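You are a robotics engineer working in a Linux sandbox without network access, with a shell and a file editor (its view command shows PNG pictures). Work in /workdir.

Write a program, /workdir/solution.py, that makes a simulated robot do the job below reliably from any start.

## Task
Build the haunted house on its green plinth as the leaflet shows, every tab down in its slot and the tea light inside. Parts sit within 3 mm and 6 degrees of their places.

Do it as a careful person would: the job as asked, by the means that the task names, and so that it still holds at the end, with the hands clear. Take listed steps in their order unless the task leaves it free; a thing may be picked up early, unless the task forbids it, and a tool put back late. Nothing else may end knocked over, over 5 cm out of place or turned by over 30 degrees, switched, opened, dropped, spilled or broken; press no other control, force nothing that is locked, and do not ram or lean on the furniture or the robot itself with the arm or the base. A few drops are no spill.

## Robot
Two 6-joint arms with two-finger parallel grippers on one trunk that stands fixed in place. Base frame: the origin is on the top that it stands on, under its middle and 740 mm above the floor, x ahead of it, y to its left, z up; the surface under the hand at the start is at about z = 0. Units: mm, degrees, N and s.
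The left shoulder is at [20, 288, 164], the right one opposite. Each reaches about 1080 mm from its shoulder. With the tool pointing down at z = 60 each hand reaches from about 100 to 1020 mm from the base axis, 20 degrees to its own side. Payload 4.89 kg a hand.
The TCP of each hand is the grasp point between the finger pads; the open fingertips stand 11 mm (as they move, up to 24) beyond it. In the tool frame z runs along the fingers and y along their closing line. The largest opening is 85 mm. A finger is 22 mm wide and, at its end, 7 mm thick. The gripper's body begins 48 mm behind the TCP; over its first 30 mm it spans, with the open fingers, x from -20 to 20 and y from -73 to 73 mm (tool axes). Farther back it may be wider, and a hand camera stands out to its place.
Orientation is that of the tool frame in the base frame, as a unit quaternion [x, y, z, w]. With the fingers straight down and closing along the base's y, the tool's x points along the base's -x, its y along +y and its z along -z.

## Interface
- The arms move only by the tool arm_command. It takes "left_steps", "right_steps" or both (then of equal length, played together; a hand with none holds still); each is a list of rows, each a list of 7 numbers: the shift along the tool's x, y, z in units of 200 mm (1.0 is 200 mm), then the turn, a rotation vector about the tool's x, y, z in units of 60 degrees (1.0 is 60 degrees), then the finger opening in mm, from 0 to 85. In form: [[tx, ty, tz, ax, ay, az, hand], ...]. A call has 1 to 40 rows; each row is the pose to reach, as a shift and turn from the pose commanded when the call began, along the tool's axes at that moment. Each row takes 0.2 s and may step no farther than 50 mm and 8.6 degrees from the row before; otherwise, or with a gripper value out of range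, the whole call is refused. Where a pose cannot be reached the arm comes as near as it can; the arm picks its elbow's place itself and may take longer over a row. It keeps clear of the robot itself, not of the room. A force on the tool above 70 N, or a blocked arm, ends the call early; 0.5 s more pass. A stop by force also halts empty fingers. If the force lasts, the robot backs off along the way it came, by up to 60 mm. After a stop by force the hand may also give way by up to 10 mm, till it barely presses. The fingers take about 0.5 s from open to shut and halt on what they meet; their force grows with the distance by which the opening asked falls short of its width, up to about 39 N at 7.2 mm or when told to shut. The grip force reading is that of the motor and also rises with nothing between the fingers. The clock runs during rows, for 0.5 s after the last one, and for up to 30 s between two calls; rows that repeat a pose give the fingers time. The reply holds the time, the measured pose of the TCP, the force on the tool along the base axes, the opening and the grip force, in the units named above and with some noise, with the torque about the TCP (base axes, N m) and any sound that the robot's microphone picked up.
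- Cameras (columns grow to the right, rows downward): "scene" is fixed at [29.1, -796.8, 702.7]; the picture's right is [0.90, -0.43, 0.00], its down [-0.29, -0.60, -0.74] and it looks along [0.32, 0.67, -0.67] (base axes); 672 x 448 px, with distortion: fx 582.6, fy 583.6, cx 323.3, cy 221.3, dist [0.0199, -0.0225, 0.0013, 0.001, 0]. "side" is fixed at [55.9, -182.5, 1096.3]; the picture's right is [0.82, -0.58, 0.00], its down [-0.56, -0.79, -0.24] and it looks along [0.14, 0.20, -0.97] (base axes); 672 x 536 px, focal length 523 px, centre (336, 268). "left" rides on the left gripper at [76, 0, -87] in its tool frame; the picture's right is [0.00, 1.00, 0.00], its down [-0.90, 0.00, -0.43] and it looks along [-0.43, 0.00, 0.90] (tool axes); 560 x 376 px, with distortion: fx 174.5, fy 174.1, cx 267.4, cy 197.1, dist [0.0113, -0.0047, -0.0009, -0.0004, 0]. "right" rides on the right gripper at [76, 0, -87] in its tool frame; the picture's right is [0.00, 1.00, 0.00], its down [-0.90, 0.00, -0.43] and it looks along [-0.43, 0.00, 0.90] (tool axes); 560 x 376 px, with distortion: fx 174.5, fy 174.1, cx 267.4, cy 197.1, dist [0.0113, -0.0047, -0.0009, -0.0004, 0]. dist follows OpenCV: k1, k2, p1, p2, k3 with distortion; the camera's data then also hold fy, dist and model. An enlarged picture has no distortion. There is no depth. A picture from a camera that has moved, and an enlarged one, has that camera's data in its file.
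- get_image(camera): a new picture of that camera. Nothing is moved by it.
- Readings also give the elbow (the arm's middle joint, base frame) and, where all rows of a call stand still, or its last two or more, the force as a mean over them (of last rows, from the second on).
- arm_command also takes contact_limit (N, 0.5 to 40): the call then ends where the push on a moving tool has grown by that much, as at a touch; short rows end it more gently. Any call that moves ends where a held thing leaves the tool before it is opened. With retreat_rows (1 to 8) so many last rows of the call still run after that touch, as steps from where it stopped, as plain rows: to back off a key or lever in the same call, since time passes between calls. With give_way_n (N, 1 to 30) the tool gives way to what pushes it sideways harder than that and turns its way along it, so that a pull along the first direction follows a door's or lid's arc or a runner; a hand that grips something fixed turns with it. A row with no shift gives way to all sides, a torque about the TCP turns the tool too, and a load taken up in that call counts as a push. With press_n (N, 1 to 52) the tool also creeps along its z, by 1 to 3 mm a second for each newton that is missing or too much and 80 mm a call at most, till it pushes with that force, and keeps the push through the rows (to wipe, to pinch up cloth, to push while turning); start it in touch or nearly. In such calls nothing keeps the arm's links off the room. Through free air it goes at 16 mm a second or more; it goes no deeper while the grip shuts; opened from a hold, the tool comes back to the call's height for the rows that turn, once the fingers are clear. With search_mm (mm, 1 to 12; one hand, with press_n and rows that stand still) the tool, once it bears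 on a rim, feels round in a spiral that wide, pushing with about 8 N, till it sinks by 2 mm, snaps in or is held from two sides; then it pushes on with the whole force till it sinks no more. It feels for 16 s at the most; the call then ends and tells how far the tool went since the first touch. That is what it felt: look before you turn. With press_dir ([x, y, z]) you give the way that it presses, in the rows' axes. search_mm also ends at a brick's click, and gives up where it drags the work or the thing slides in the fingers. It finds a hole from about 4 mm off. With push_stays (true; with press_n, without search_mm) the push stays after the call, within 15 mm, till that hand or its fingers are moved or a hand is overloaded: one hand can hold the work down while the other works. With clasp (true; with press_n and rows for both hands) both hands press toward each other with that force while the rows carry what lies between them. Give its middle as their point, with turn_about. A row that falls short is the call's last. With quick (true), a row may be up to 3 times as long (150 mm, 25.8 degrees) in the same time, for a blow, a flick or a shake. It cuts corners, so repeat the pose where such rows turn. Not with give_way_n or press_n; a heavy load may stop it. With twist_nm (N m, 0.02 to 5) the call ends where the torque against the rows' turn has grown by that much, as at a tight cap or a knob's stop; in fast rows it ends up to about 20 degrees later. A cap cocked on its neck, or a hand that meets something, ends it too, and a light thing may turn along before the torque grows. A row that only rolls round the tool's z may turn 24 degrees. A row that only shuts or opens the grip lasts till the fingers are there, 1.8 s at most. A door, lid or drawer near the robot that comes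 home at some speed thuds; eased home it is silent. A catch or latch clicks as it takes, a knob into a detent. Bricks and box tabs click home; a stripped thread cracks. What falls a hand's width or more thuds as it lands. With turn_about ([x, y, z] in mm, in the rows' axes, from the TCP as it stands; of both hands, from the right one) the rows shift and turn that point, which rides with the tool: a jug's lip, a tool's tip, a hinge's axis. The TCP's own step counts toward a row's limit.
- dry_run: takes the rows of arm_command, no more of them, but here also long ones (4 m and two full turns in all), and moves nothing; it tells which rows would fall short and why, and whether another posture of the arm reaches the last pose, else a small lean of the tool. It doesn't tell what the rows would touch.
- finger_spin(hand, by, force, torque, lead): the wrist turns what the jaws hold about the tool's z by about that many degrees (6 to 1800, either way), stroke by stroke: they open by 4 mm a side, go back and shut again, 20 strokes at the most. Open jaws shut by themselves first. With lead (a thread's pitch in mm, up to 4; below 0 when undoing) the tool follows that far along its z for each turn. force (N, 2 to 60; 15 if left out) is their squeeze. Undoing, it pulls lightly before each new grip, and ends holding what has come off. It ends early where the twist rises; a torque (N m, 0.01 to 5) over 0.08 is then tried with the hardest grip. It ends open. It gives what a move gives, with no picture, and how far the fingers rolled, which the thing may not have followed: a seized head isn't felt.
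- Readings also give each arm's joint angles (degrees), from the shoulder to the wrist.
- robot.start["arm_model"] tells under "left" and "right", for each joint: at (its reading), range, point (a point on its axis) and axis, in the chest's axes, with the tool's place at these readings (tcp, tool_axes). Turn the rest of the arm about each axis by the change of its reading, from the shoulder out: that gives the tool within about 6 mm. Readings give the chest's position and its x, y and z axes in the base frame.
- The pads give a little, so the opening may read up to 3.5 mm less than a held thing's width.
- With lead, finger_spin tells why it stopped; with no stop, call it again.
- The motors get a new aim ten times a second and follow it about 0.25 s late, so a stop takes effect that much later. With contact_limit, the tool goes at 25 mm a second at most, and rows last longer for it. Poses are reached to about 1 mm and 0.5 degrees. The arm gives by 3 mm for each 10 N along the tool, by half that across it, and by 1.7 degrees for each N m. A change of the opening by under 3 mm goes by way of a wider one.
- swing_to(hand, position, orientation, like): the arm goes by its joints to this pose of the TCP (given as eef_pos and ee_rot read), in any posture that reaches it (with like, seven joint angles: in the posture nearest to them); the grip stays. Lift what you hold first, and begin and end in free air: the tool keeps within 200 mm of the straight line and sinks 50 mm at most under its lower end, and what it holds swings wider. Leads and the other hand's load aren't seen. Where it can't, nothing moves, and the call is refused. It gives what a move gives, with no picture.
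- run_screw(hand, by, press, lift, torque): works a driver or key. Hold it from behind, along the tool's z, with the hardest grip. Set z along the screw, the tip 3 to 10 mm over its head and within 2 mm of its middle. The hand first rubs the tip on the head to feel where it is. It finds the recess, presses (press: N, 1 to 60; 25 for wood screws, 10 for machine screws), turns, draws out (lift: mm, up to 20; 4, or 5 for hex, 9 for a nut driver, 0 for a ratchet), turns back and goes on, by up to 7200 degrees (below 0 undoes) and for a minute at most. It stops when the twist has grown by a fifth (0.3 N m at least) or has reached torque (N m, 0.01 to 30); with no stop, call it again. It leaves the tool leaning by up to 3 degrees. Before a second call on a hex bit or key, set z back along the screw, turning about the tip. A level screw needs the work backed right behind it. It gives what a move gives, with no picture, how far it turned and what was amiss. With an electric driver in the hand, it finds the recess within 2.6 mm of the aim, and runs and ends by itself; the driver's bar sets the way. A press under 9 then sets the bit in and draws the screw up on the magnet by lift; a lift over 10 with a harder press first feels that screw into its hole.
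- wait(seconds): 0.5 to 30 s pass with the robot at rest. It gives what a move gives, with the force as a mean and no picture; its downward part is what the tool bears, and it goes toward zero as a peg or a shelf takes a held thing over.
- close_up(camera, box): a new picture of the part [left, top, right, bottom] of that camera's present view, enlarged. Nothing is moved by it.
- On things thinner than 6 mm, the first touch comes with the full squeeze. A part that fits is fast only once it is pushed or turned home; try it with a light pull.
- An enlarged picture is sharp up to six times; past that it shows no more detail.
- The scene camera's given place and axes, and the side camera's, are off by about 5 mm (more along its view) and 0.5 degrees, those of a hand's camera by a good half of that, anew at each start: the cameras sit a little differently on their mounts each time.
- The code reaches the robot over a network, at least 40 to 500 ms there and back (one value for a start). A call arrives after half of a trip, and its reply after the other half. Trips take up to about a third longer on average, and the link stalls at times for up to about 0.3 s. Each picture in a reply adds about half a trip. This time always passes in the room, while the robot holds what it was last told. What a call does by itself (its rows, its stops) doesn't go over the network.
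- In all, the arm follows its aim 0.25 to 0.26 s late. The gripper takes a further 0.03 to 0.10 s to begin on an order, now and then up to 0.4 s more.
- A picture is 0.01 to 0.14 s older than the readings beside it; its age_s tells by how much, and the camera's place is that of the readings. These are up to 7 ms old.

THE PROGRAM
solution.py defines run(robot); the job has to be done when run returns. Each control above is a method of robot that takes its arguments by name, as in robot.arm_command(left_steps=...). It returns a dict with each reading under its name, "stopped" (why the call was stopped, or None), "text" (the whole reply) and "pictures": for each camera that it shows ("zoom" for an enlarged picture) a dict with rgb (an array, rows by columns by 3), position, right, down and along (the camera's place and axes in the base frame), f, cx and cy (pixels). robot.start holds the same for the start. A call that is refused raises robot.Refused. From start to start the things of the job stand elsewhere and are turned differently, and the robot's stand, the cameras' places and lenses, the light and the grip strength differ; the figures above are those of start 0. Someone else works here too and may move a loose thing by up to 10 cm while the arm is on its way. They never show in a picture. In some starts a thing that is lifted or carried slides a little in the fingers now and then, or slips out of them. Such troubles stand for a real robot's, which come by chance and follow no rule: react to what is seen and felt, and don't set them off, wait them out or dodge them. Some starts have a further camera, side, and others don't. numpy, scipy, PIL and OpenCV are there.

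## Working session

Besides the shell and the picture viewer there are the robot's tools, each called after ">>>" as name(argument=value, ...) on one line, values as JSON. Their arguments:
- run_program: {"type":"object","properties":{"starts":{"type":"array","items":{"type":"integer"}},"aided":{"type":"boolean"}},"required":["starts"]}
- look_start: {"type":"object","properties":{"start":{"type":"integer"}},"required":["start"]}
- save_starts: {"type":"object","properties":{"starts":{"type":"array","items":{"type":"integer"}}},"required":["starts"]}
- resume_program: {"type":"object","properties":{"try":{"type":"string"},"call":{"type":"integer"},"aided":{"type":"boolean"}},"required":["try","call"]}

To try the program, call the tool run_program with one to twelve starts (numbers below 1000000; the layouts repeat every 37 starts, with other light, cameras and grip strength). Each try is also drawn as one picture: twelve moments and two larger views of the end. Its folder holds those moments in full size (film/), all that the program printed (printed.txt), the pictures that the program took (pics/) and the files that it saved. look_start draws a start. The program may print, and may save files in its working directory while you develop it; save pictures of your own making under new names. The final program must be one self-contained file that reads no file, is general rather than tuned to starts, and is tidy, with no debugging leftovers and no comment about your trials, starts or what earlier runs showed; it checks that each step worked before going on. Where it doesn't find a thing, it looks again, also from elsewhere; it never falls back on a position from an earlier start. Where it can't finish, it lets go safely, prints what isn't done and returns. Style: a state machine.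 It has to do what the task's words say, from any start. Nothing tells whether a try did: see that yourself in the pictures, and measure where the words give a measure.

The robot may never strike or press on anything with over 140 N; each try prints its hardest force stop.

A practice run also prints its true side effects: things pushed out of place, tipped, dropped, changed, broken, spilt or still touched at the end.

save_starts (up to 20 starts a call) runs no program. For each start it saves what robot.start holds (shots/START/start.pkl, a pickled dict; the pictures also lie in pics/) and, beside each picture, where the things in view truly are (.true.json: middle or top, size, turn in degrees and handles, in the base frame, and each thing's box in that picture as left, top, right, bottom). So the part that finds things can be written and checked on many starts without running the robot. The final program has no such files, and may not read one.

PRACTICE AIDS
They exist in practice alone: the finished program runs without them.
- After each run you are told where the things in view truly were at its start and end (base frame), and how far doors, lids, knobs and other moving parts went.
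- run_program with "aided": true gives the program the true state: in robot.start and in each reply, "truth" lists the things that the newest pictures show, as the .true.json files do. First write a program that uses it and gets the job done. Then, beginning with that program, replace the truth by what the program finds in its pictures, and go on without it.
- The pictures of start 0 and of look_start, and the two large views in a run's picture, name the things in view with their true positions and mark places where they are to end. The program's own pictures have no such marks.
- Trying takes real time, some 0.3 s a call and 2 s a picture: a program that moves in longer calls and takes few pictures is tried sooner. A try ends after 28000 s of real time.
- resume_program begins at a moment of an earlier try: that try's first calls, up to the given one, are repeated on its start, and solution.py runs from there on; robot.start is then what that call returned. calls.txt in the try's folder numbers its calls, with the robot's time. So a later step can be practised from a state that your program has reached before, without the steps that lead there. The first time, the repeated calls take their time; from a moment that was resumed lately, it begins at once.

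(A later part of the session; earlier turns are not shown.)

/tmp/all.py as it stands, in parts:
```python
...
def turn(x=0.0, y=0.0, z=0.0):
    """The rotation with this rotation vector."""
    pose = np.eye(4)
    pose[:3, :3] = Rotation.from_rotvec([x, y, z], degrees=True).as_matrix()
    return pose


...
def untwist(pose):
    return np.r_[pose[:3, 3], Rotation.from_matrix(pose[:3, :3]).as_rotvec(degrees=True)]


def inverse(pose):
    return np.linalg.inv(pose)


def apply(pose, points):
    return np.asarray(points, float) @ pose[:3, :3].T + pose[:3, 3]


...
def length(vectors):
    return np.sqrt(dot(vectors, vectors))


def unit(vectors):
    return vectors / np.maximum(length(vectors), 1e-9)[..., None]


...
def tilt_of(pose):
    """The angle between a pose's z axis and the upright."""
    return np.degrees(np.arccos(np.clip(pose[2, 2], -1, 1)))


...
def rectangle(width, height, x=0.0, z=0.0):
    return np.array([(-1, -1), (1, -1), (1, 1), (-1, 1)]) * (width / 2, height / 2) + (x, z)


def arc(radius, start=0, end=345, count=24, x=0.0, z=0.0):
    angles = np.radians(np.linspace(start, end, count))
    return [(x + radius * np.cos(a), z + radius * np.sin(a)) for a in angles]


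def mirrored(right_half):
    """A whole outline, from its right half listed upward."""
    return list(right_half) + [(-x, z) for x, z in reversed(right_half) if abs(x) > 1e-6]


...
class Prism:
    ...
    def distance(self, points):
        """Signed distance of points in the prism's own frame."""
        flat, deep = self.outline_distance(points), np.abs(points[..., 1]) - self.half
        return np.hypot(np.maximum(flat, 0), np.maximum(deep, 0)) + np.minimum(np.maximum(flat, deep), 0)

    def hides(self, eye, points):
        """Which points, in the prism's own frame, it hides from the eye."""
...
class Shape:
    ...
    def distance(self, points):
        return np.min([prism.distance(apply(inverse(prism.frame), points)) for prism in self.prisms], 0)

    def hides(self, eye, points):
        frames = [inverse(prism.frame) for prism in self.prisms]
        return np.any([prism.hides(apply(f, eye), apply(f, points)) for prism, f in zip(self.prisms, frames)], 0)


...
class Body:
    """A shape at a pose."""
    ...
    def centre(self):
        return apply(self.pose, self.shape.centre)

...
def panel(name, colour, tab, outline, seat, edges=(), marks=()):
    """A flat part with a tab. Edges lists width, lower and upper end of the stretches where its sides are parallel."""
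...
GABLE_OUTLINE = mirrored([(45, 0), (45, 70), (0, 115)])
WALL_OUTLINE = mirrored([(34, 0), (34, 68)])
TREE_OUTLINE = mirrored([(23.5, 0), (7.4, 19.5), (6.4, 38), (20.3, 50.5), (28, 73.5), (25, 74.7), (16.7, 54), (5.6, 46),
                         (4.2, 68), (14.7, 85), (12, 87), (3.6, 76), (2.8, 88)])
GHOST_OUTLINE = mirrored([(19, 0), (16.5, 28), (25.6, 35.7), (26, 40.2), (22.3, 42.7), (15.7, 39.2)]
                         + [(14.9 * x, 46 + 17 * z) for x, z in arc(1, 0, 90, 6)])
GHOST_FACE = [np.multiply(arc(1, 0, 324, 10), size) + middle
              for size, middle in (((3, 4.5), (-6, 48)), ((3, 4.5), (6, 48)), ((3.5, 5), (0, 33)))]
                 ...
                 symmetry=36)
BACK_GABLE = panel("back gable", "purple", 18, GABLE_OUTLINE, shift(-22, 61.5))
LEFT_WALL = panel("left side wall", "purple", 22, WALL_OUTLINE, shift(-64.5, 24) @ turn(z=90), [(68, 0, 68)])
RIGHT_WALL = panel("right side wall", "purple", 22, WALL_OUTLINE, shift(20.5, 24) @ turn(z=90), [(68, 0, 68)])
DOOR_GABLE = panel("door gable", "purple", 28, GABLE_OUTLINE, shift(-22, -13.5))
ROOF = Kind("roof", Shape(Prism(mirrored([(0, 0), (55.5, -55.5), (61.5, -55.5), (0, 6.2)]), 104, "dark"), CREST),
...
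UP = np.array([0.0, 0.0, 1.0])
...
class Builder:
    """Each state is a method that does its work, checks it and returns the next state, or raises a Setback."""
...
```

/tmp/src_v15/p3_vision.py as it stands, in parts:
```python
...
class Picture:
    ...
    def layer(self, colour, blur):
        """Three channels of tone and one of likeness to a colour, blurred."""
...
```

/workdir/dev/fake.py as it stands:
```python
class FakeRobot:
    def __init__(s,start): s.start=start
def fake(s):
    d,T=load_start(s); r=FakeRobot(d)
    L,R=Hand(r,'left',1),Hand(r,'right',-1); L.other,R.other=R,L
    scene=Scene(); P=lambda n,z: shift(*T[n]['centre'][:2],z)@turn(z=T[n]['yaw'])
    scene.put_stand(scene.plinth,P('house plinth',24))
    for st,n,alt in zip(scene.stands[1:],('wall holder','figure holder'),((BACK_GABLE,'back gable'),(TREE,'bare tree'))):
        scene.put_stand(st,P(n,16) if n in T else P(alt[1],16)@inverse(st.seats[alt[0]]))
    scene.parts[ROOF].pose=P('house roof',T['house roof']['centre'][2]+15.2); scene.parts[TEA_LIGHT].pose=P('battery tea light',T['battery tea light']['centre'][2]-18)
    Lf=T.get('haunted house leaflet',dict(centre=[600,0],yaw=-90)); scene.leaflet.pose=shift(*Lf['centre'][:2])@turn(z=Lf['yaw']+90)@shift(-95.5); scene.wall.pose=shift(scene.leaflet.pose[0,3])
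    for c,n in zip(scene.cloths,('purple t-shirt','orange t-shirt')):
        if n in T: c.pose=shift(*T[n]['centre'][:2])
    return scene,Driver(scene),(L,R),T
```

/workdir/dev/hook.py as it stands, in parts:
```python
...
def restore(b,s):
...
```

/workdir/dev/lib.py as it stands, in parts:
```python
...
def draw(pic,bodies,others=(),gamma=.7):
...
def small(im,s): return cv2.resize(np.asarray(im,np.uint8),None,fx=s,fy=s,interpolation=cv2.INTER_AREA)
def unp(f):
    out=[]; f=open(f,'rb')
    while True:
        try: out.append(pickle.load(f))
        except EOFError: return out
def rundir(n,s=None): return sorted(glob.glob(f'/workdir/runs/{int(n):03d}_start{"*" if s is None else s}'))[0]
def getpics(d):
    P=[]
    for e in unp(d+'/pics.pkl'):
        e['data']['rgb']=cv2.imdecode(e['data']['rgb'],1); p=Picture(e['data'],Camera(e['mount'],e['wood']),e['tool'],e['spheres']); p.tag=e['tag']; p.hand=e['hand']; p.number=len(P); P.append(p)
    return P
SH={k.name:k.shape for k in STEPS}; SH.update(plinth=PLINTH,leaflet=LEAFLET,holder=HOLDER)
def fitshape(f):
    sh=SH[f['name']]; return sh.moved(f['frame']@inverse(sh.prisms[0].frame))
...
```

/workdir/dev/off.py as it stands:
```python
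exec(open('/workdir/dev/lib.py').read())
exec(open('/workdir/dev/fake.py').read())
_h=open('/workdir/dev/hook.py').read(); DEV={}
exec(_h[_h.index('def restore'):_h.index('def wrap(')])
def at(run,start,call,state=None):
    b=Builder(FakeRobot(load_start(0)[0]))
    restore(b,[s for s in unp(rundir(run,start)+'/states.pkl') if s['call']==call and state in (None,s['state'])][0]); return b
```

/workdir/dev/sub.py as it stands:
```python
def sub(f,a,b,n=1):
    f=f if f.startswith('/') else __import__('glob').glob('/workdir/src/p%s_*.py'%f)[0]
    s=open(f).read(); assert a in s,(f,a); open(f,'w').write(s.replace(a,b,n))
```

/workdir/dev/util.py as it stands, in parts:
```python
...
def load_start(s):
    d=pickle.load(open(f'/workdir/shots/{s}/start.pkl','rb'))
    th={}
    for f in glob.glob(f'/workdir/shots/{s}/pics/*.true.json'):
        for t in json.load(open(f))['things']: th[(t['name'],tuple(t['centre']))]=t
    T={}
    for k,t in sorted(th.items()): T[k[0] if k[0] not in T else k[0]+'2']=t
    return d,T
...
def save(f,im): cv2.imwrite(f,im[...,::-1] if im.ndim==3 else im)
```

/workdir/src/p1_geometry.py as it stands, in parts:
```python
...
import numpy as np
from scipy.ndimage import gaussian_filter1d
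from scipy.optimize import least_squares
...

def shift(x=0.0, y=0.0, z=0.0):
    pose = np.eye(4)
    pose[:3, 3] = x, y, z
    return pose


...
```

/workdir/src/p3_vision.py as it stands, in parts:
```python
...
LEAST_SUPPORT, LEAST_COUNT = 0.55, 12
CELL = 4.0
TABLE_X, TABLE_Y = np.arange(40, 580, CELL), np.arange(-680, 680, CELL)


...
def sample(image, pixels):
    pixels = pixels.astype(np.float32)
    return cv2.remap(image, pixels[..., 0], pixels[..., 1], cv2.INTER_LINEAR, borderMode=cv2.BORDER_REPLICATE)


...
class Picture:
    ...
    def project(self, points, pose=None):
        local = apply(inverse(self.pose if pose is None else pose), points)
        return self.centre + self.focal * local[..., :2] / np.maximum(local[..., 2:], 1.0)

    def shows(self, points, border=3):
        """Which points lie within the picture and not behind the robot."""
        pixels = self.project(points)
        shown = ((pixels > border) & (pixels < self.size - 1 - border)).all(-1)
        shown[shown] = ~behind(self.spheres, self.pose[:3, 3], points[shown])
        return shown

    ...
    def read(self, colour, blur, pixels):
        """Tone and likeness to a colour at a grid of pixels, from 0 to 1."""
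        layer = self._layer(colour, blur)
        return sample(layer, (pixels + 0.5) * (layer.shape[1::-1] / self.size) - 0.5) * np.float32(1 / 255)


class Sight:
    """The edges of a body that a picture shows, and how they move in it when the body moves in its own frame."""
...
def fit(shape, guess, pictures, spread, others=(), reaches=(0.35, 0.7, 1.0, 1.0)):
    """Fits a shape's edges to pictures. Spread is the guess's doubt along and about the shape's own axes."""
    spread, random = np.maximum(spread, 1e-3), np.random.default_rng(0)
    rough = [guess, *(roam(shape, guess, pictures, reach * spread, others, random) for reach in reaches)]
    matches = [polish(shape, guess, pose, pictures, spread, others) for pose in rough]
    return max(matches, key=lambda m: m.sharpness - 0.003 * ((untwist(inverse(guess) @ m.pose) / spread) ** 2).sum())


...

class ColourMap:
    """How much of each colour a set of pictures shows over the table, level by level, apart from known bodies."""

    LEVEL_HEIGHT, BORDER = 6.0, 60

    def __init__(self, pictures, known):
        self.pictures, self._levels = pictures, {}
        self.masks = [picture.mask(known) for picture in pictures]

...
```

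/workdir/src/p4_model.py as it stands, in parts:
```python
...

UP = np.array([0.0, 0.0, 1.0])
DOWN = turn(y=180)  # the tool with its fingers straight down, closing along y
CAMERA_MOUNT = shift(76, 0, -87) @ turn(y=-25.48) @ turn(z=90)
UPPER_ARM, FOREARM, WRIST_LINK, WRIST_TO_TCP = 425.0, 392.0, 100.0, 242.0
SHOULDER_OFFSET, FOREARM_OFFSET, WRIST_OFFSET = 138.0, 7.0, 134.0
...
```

```bash
cd /workdir && cp -r src /tmp/src_before_tumble && python3 - <<'E'
s=open('src/p3_vision.py').read()
i=s.index('class ColourMap:')
s=s[:i]+'''@functools.lru_cache(maxsize=20)
def probes_of(shape):
    """For each colour of a shape: points in it, weighted up, and points that show beside its outline, weighted down."""
    random, probes = np.random.default_rng(0), []
    coloured = [prism for prism in shape.prisms if prism.colour]
    for prism in coloured:
        inside, around = (apply(prism.frame, random.uniform(prism.low - margin, prism.high + margin, (2000, 3)))
                          for margin in (0, 14))
        around = around[(shape.distance(around) > 4) & (shape.distance(around) < 14)]
        hidden = np.mean([shape.hides(eye, around) for eye in 500 * unit(random.normal(size=(30, 3)))], 0)
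        count = 90 // len(coloured) + 20
        inside, around = inside[shape.distance(inside) < 0][:count], around[hidden <= np.quantile(hidden, 0.4)][:count]
        weights = np.r_[np.full(len(inside), 1 / len(inside)), np.full(len(around), -1 / len(around))]
        probes.append((prism.colour, np.concatenate([inside, around]), weights / len(coloured)))
    return probes


class ColourMap:
    """How much of each colour a set of pictures shows in the space over the table, apart from known bodies."""

    def __init__(self, pictures, known):
        self.pictures, self._volumes = pictures, {}
        self.masks = [picture.mask(known) for picture in pictures]

    def volume(self, colour):
        if colour not in self._volumes:
            total, count = np.zeros(CELLS[::-1], np.float32), np.full(CELLS[::-1], 0.2, np.float32)
            for level, (picture, mask) in itertools.product(range(CELLS[2]), zip(self.pictures, self.masks)):
                grid = FLOOR + UP * CELL[2] * level
                pixels = picture.project(grid)
                shown = np.kron(picture.shows(grid[::2, ::2]), np.ones((2, 2))) * sample(mask, pixels)
                total[level] += shown * picture.read(colour, 1.5, pixels)[..., 3]
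                count[level] += shown
            self._volumes[colour] = np.pad((total / count).T, 1)
        return self._volumes[colour]

    def scores(self, shape, turns, places):
        """How well the colours fit a shape at many poses, given as rotations and places."""
        scores = np.zeros(len(places))
        for colour, points, weights in probes_of(shape):
            cells = (points @ turns.as_matrix().transpose(0, 2, 1) + (places - CORNER)[:, None]) / CELL + 1.5
            cells = np.clip(cells.astype(np.int32), 0, CELLS + 1)
            scores += self.volume(colour)[cells[..., 0], cells[..., 1], cells[..., 2]] @ weights
        return scores

    def search(self, shape, count, height=None):
        """The likeliest poses of a shape, with their scores: upright at a height if one is given, else in any pose.

        Many guesses start at patches of its colour and each climbs by random steps; the worst are given up."""
        if not probes_of(shape):
            return []
        random, (colour, points, weights) = np.random.default_rng(0), probes_of(shape)[0]
        free = np.array([1, 1, height is None])
        volume = self.volume(colour)
        chances = np.maximum(volume - gaussian_filter(volume, shape.radius / CELL / 2), 0).ravel() ** 3 + 1e-12
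        cells = np.unravel_index(random.choice(len(chances), 12000, p=chances / chances.sum(dtype=float)), volume.shape)
        patches = CORNER + CELL * (np.transpose(cells) - 1)
        turns = Rotation.from_quat(random.normal(size=(len(patches), 4)) * (free[2], free[2], 1, 1))
        places = (patches - turns.apply(random.choice(points[weights > 0], len(patches)))) * free + UP * (height or 0)
        scores = self.scores(shape, turns, places)
        for step, kept in zip(np.geomspace(20, 2, 40), np.geomspace(6000, 300, 40).astype(int)):
            best = np.argsort(-scores)[:kept]
            turns, places, scores = turns[best], places[best], scores[best]
            sizes = step * random.uniform(0.2, 1, (kept, 1))
            moves = random.normal(size=(kept, 3)) * sizes / shape.radius * (free[2], free[2], 1)
            new_turns = Rotation.from_rotvec(moves) * turns
            new_places = places + random.normal(size=(kept, 3)) * sizes * free / 2
            new_places += turns.apply(shape.centre) - new_turns.apply(shape.centre)
            new_scores = self.scores(shape, new_turns, new_places)
            better = (new_scores > scores)[:, None]
            turns = Rotation.from_quat(np.where(better, new_turns.as_quat(), turns.as_quat()))
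            places, scores = np.where(better, new_places, places), np.maximum(new_scores, scores)
        found = []
        for k in np.argsort(-scores):
            pose = shift(*places[k]) @ turn(*turns[k].as_rotvec(degrees=True))
            if len(found) < count and all(Body(shape, other).distance(apply(pose, shape.points[::5])).max() > 9
                                          for _, other in found):
                found.append((scores[k], pose))
        return found
'''
s=s.replace('''CELL = 4.0
TABLE_X, TABLE_Y = np.arange(40, 580, CELL), np.arange(-680, 680, CELL)
''','''# The space over the table, in cells: the middle of the first one, their size, their number and the lowest layer.
CORNER, CELL, CELLS = np.array([20.0, -700.0, 3.0]), np.array([4.0, 4.0, 6.0]), np.array([150, 350, 32])
FLOOR = CORNER + CELL * np.stack(np.meshgrid(range(CELLS[0]), range(CELLS[1]), 0), -1)[:, :, 0]
''')
open('src/p3_vision.py','w').write(s)
exec(open('dev/sub.py').read())
sub('1','import gaussian_filter1d','import gaussian_filter, gaussian_filter1d')
sub('4','UP = np.array([0.0, 0.0, 1.0])\n','')
sub('1','''def shift(x=0.0''','''UP = np.array([0.0, 0.0, 1.0])


def shift(x=0.0''')
E
cat > /tmp/x1.py <<'E'
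exec(open('/workdir/dev/off.py').read())
def cases(run,start):
    d=rundir(run,start); S=unp(d+'/states.pkl'); out=[]
    for s,n in zip(S,S[1:]):
        if s['state']=='recover' and s['kind'] and s['parts'][s['kind']] is None and not any(h['load'] is not None for h in s['hands']) and n['npics']-s['npics']>=8: out.append((s,n))
    return d,out
ims=[]
for a in sys.argv[1:]:
    run,start,*which=map(int,a.split(':')); d,C=cases(run,start); P=getpics(d)
    for s,n in ([C[k] for k in which] if which else C):
        b=Builder(FakeRobot(load_start(0)[0])); restore(b,s); pics=P[s['npics']:n['npics']]; kind=b.kind
        known=[x for x in b.scene.parts.values() if x.pose is not None]
        t=time.time(); cm=ColourMap(pics,known); [cm.volume(c) for c,_,_ in probes_of(kind.shape)]; t1=time.time()
        found=cm.search(kind.shape,8); t2=time.time(); M=[fit(kind.shape,p,pics,np.array([6,6,6,10,10,10]),known,(.5,1.)) for _,p in found]
        m=max(M,key=lambda m:m.support+m.sharpness)
        print(a,kind.name,' '.join('%.2f>%.2f'%(sc,m.support) for (sc,_),m in zip(found,M)),'at',Body(kind.shape,m.pose).centre.round(),'tilt %d'%tilt_of(m.pose),'%.0f %.0f %.0f s'%(t1-t,t2-t1,time.time()-t2),flush=True)
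        p=max(pics[:3],key=lambda p:len(Sight(p,Body(kind.shape,m.pose),known).pixels)); c=p.project(Body(kind.shape,m.pose).centre).astype(int); im=np.pad(draw(p,[Body(kind.shape,m.pose)],known),((120,120),(120,120),(0,0)))
        c=np.clip(c,0,p.size); ims.append(im[c[1]:c[1]+240,c[0]:c[0]+240])
    del P
save('/tmp/a.png',grid(ims,5))
E
export OMP_NUM_THREADS=1; python3 /tmp/x1.py 26:39 26:44 26:48 26:57 21:34
```

```text
26:39 left side wall 0.67>0.45 0.66>0.71 0.66>0.54 0.66>0.49 0.66>0.42 0.66>0.47 0.65>0.56 0.65>0.57 at [ 545. -341.   39.] tilt 153 4 2 6 s
26:39 door gable 0.64>0.51 0.63>0.39 0.62>0.45 0.62>0.47 0.62>0.35 0.62>0.39 0.61>0.48 0.61>0.45 at [ 549. -525.   27.] tilt 42 5 2 5 s
26:44 left side wall 0.66>0.47 0.65>0.41 0.65>0.49 0.64>0.39 0.64>0.39 0.64>0.86 0.64>0.46 0.64>0.42 at [266. 122.  26.] tilt 90 3 2 7 s
26:48 left side wall 0.67>0.49 0.64>0.50 0.64>0.35 0.63>0.41 0.63>0.42 0.63>0.66 0.62>0.65 0.62>0.42 at [ 496. -362.  153.] tilt 154 4 2 4 s
26:48 door gable 0.67>0.44 0.65>0.37 0.64>0.44 0.64>0.42 0.64>0.51 0.63>0.42 0.63>0.51 0.63>0.49 at [ 486. -408.   31.] tilt 127 5 2 5 s
26:57 left side wall 0.70>0.72 0.66>0.72 0.66>0.39 0.65>0.41 0.64>0.39 0.63>0.46 0.63>0.35 0.63>0.40 at [406. 251.   3.] tilt 89 3 2 10 s
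26:57 door gable 0.67>0.50 0.66>0.40 0.65>0.36 0.65>0.32 0.65>0.36 0.65>0.39 0.64>0.30 0.64>0.35 at [ 519. -307.   -4.] tilt 102 5 2 6 s
21:34 tea light 0.77>0.52 0.77>0.77 0.77>0.41 0.75>0.38 0.75>0.43 0.74>0.78 0.73>0.77 0.73>0.58 at [176. 386.   2.] tilt 179 3 2 7 s
```

```bash
cd /workdir && cat > /tmp/x2.py <<'E'
exec(open('/workdir/dev/off.py').read())
exec(open('/tmp/x1.py').read().split('ims=[]')[0].split('\n',1)[1])
import matplotlib; 
E
cat > /tmp/x2.py <<'E'
exec(open('/tmp/x1.py').read().split('ims=[]')[0])
ims=[]
for run,start,k in ((26,39,1),(26,57,1),(26,48,0)):
    d,C=cases(run,start); P=getpics(d); s,n=C[k]
    b=Builder(FakeRobot(load_start(0)[0])); restore(b,s); pics=P[s['npics']:n['npics']]; kind=b.kind
    known=[x for x in b.scene.parts.values() if x.pose is not None]
    V=ColourMap(pics,known).volume('purple'); B=gaussian_filter(V,25/CELL,mode='nearest')
    row=[V.max(2),V[:,:,1],(V*(1-B)**2).max(2)]
    ims+=[np.repeat((255*r[::-1,::-1]).astype(np.uint8)[...,None],3,2) for r in row]
    print([None if c.pose is None else c.pose[:2,3] for c in b.scene.cloths])
save('/tmp/a.png',grid(ims,3))
E
export OMP_NUM_THREADS=1; python3 /tmp/x2.py
```

```text
[array([ 460., -400.]), array([460., 404.])]
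[array([ 464., -348.]), array([448., 448.])]
[array([ 476., -444.]), array([476., 372.])]
```

View /tmp/a.png

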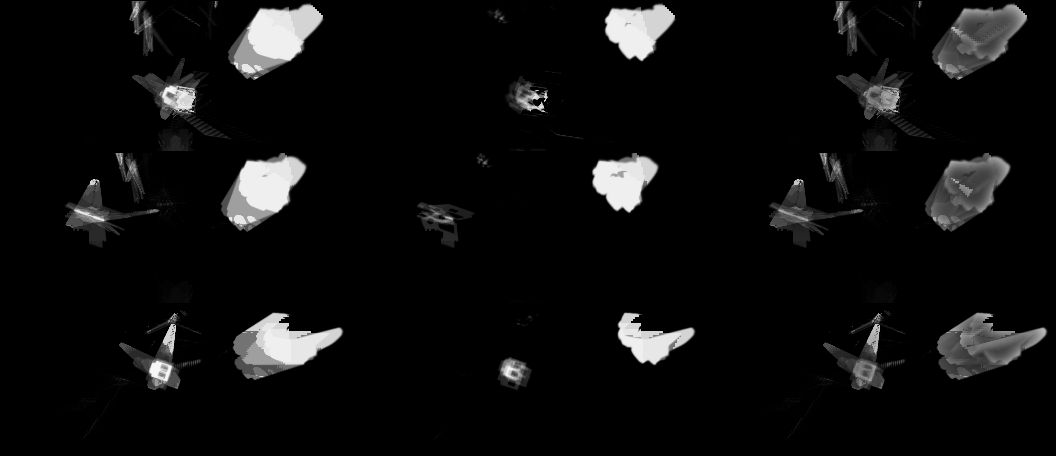

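```bash
cd /workdir && python3 - <<'E'
exec(open('dev/sub.py').read())
sub('3','np.full(CELLS[::-1], 0.2, np.float32)','np.full(CELLS[::-1], 0.7, np.float32)')
sub('3','''            best = np.argsort(-scores)[:kept]
''','''            best = ranked(scores, places + turns.apply(shape.centre))[:kept]
''')
sub('3','''        for k in np.argsort(-scores):
            pose''','''        for k in ranked(scores, places + turns.apply(shape.centre)):
            pose''')
sub('3','''class ColourMap:''','''def ranked(scores, places):
    """The indices from the best score to the worst, where a score counts less for each better one near it."""
    order = np.argsort(-scores)
    squares = places[order, :2] // 120 @ (1, 100)
    ranks = np.zeros(len(order))
    for square in np.unique(squares):
        ranks[squares == square] = np.arange((squares == square).sum())
    return order[np.argsort(0.04 * np.log(ranks + 1) - scores[order])]


class ColourMap:''')
s=open('/tmp/x1.py').read().replace('cm=ColourMap(pics,known)','cm=ColourMap(pics,known+[c for c in b.scene.cloths if c.pose is not None])'); open('/tmp/x1.py','w').write(s)
E
export OMP_NUM_THREADS=1; python3 /tmp/x1.py 26:39 26:44 26:48 26:57 21:34
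```

```text
26:39 left side wall 0.54>0.75 0.53>0.69 0.49>0.39 0.53>0.75 0.52>0.66 0.51>0.69 0.46>0.56 0.51>0.71 at [232. 323.  50.] tilt 90 4 2 11 s
26:39 door gable 0.44>0.41 0.43>0.51 0.43>0.46 0.42>0.41 0.42>0.47 0.43>0.45 0.42>0.44 0.40>0.55 at [227.  -9.  56.] tilt 97 5 2 12 s
26:44 left side wall 0.60>0.61 0.60>0.33 0.57>0.61 0.57>0.35 0.56>0.62 0.58>0.62 0.56>0.61 0.57>0.86 at [266. 122.  26.] tilt 90 4 2 17 s
26:48 left side wall 0.60>0.66 0.58>0.36 0.58>0.92 0.58>0.32 0.58>0.36 0.57>0.31 0.57>0.66 0.57>0.66 at [356.  61.  27.] tilt 89 4 2 13 s
26:48 door gable 0.50>0.43 0.48>0.99 0.48>0.99 0.48>0.66 0.46>0.99 0.48>0.31 0.47>0.58 0.44>0.59 at [464. 218.   2.] tilt 89 5 2 12 s
26:57 left side wall 0.64>0.72 0.63>1.00 0.63>0.72 0.55>0.37 0.61>1.00 0.61>0.72 0.60>0.72 0.60>1.00 at [406. 251.   3.] tilt 90 4 2 15 s
26:57 door gable 0.46>0.91 0.44>0.47 0.43>0.62 0.42>0.45 0.42>0.91 0.40>0.91 0.41>0.41 0.40>0.57 at [369. 346.  45.] tilt 90 4 2 11 s
21:34 tea light 0.71>0.47 0.71>0.38 0.70>0.77 0.70>0.76 0.69>0.77 0.60>0.43 0.59>0.39 0.59>0.20 at [176. 386.   2.] tilt 179 5 2 9 s
```

View /tmp/a.png

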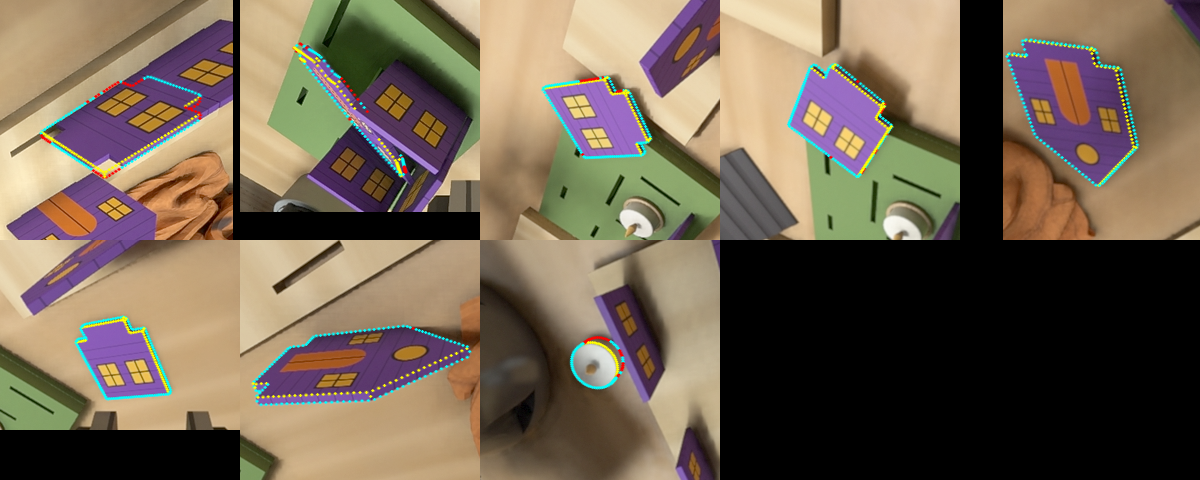

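```bash
cd /workdir && export OMP_NUM_THREADS=1 && cat > /tmp/x3.py <<'E'
exec(open('/workdir/dev/lib.py').read())
acc={}
for run,start in ((25,65),(25,72),(25,46),(25,52)):
    d=rundir(run,start); P=getpics(d); F=unp(d+'/fits.pkl')
    for f in F:
        if f['name'] in ('back gable','door gable','left side wall','right side wall') and f['state'].startswith(('locate','carry')) and f['support']>.9:
            T=f['pose']@f['frame']@inverse(SH[f['name']].prisms[0].frame)
            for n,t,m in zip(f['pics'],f['tools'],f['mounts']):
                p=P[n]; p.tool=t; p.camera.mount=m; ray=unit(apply(inverse(T),p.pose[:3,3])-[0,0,40])
                if abs(ray[1])>.5:
                    A,B=np.meshgrid(np.arange(-50,50.01,.25),np.arange(115,-15,-.25))
                    im=sample(p.rgb,p.project(apply(T,np.stack([A,0*A+2.5*np.sign(ray[1]),B],-1))))
                    acc.setdefault(f['name'].split()[-1] if 'wall' in f['name'] else f['name'],[]).append(im/im[200:400].mean()*100)
ims=[]
for k,v in acc.items():
    im=np.median(v+[x[:,::-1] for x in v],0); print(k,len(v))
    y=(np.log(im[...,1]+6)-np.log(im[...,2]+6)>.35)&(im[...,0]>100)
    y=cv2.morphologyEx(y.astype(np.uint8),cv2.MORPH_CLOSE,np.ones((11,11)))
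    for s in cv2.connectedComponentsWithStats(y)[2][1:]:
        if s[4]>300: print('  x %.1f..%.1f z %.1f..%.1f'%(-50+(s[0]-.5)/4,-50+(s[0]+s[2]-.5)/4,115-(s[1]+s[3]-.5)/4,115-(s[1]-.5)/4))
    ims.append(np.clip(im,0,255).astype(np.uint8))
save('/tmp/a.png',small(grid(ims,3),.8))
E
python3 /tmp/x3.py
```

```text
back gable 8
  x -50.1..-10.1 z -0.6..115.1
  x 10.1..50.1 z -0.6..115.1
  x -14.4..14.4 z 34.4..75.4
  x -50.1..-41.9 z -14.9..-1.6
  x 41.9..50.1 z -14.9..-1.6
wall 14
  x -50.1..-31.4 z 87.9..115.1
  x 31.4..50.1 z 87.9..115.1
  x -2.1..2.1 z 94.1..101.6
  x -26.4..-14.6 z 72.6..99.4
  x 14.6..26.4 z 72.6..99.4
  x -50.1..-35.4 z 42.9..66.6
  x 35.4..50.1 z 42.9..66.6
  x -24.4..-5.9 z 27.6..52.4
  x 5.9..24.4 z 27.6..52.4
door gable 7
  x -50.1..-15.6 z 81.1..115.1
  x 15.6..50.1 z 81.1..115.1
  x -50.1..-24.6 z -14.9..68.1
  x 24.6..50.1 z -14.9..68.1
  x -36.4..-21.6 z 35.6..56.4
  x 21.6..36.4 z 35.6..56.4
  x -12.9..12.9 z 0.1..53.6
```

View /tmp/a.png

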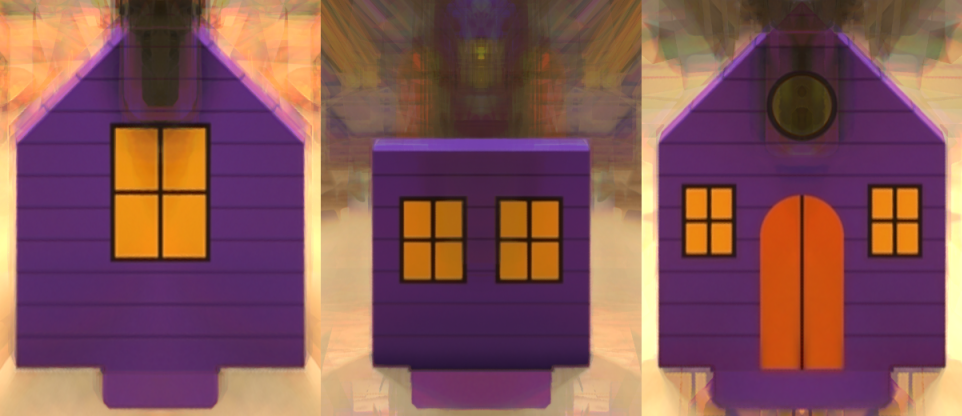

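```bash
cd /workdir && export OMP_NUM_THREADS=1 && python3 - <<'E'
exec(open('dev/sub.py').read())
sub('2','''WALL_OUTLINE = mirrored([(34, 0), (34, 68)])
''','''WALL_OUTLINE = mirrored([(34, 0), (34, 68)])
BACK_WINDOW = [rectangle(28.8, 41, 0, 55)]
WALL_WINDOWS = [rectangle(18.5, 24.8, x, 40) for x in (-15.1, 15.1)]
DOOR_AND_WINDOWS = [mirrored([(13, 0)] + arc(13, 0, 90, 5, z=41)), arc(9.7, 0, 330, 12, z=82),
                    *(rectangle(14.8, 20.8, x, 46) for x in (-29, 29))]
''')
sub('2','GABLE_OUTLINE, shift(-22, 61.5))','GABLE_OUTLINE, shift(-22, 61.5), marks=BACK_WINDOW)')
sub('2','GABLE_OUTLINE, shift(-22, -13.5))','GABLE_OUTLINE, shift(-22, -13.5), marks=DOOR_AND_WINDOWS)')
sub('2','''LEFT_WALL = panel("left side wall", "purple", 22, WALL_OUTLINE, shift(-64.5, 24) @ turn(z=90), [(68, 0, 68)])
RIGHT_WALL = panel("right side wall", "purple", 22, WALL_OUTLINE, shift(20.5, 24) @ turn(z=90), [(68, 0, 68)])
''','''LEFT_WALL, RIGHT_WALL = (
    panel(f"{side} side wall", "purple", 22, WALL_OUTLINE, shift(x, 24) @ turn(z=90), [(68, 0, 68)], WALL_WINDOWS)
    for side, x in (("left", -64.5), ("right", 20.5)))
''')
E
cat > /tmp/x4.py <<'E'
exec(open('/workdir/dev/lib.py').read())
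R={}
for a in sys.argv[1:]:
    d=rundir(*a.split(':')); P=getpics(d); F=unp(d+'/fits.pkl')
    for f in F:
        if f['name'] in ('back gable','door gable','left side wall','right side wall') and len(f['pics'])<4 and f['support']>.7:
            for n,t,m in zip(f['pics'],f['tools'],f['mounts']): P[n].tool=t; P[n].camera.mount=m
            sh=fitshape(f); m=fit(sh,f['guess'],[P[n] for n in f['pics']],f['spread'],[Body(SH[a],b) for a,b in f['others']])
            B=f['frame']@inverse(SH[f['name']].prisms[0].frame); e=untwist(inverse(f['pose']@B)@m.pose@B)
            R.setdefault(f['state'].split()[0],[]).append([*e,f['support'],m.support,f['sharpness'],m.sharpness])
            if length(e[:3])>1.2 or m.support<.7: print(a,f['state'],f['name'],f['pics'],e,'%.2f>%.2f'%(f['support'],m.support))
for k,v in R.items(): v=np.array(v); print(k,len(v),'mean',v.mean(0),'sd',v.std(0)[:6])
E
python3 /tmp/x4.py 25:65 25:72 26:48 > /tmp/o1 & python3 /tmp/x4.py 25:46 25:52 25:38 > /tmp/o2; wait; cat /tmp/o1 /tmp/o2
```

```text
25:72 lower back gable back gable [30, 31] [ 0.65  0.82 -0.69  0.34 -0.49 -0.51] 0.97>0.98
25:72 review roof left side wall [61, 62, 63] [-0.36 -1.38  0.07 -1.16  0.04 -0.3 ] 0.86>0.93
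25:72 review roof right side wall [61, 62, 63] [ 0.63  2.01  0.09  1.68 -0.17 -0.25] 0.86>0.93
26:48 review roof left side wall [95, 96, 97] [ 1.69 -3.5   0.21 -2.96  0.43 -0.19] 0.84>0.86
26:48 pick left side wall left side wall [100] [ 0.01 -1.21  0.07 -0.97  0.01  0.16] 0.96>0.98
26:48 hand_over left side wall left side wall [141] [ 1.82  0.73 -0.07  0.59  0.15 -0.18] 0.95>0.99
locate 17 mean [ 0.09 -0.06  0.03 -0.04 -0.01  0.03  0.95  0.96  0.75  0.77] sd [0.26 0.15 0.07 0.07 0.1  0.12]
pick 17 mean [ 0.04 -0.06  0.   -0.03 -0.01 -0.02  0.98  0.98  0.85  0.82] sd [0.07 0.3  0.08 0.25 0.03 0.07]
carry 22 mean [ 0.07  0.03 -0.17  0.02 -0.   -0.03  0.93  0.96  0.73  0.76] sd [0.16 0.12 0.32 0.09 0.15 0.12]
lower 12 mean [ 0.08  0.05 -0.05  0.03 -0.05 -0.01  0.96  0.97  0.77  0.78] sd [0.24 0.25 0.21 0.1  0.18 0.18]
check 12 mean [ 0.13 -0.04  0.05 -0.02 -0.05 -0.    0.97  0.98  0.8   0.79] sd [0.19 0.22 0.08 0.16 0.2  0.09]
review 12 mean [ 0.19 -0.15  0.09 -0.13  0.01 -0.06  0.89  0.91  0.73  0.75] sd [0.52 1.25 0.09 1.04 0.17 0.13]
hand_over 12 mean [ 0.18 -0.07  0.04  0.06  0.    0.02  0.98  0.98  0.8   0.81] sd [0.5  0.3  0.06 0.26 0.07 0.13]
locate 12 mean [ 0.01 -0.05  0.02 -0.    0.01  0.08  0.98  0.97  0.76  0.77] sd [0.07 0.21 0.04 0.13 0.05 0.14]
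pick 12 mean [ 0.01 -0.02  0.01 -0.03 -0.01 -0.01  0.99  0.99  0.89  0.87] sd [0.16 0.31 0.09 0.26 0.05 0.08]
carry 13 mean [-0.04  0.04  0.07 -0.02  0.11 -0.11  0.97  0.97  0.81  0.82] sd [0.25 0.27 0.16 0.16 0.26 0.17]
lower 12 mean [ 0.02  0.    0.01 -0.   -0.02 -0.01  0.98  0.98  0.82  0.83] sd [0.06 0.03 0.05 0.02 0.09 0.03]
check 12 mean [ 0.04 -0.07  0.04 -0.05 -0.03  0.03  0.99  0.99  0.85  0.85] sd [0.18 0.28 0.06 0.21 0.12 0.1 ]
review 12 mean [ 0.11  0.03  0.06  0.03 -0.03  0.    0.93  0.93  0.77  0.77] sd [0.21 0.19 0.06 0.12 0.06 0.06]
```

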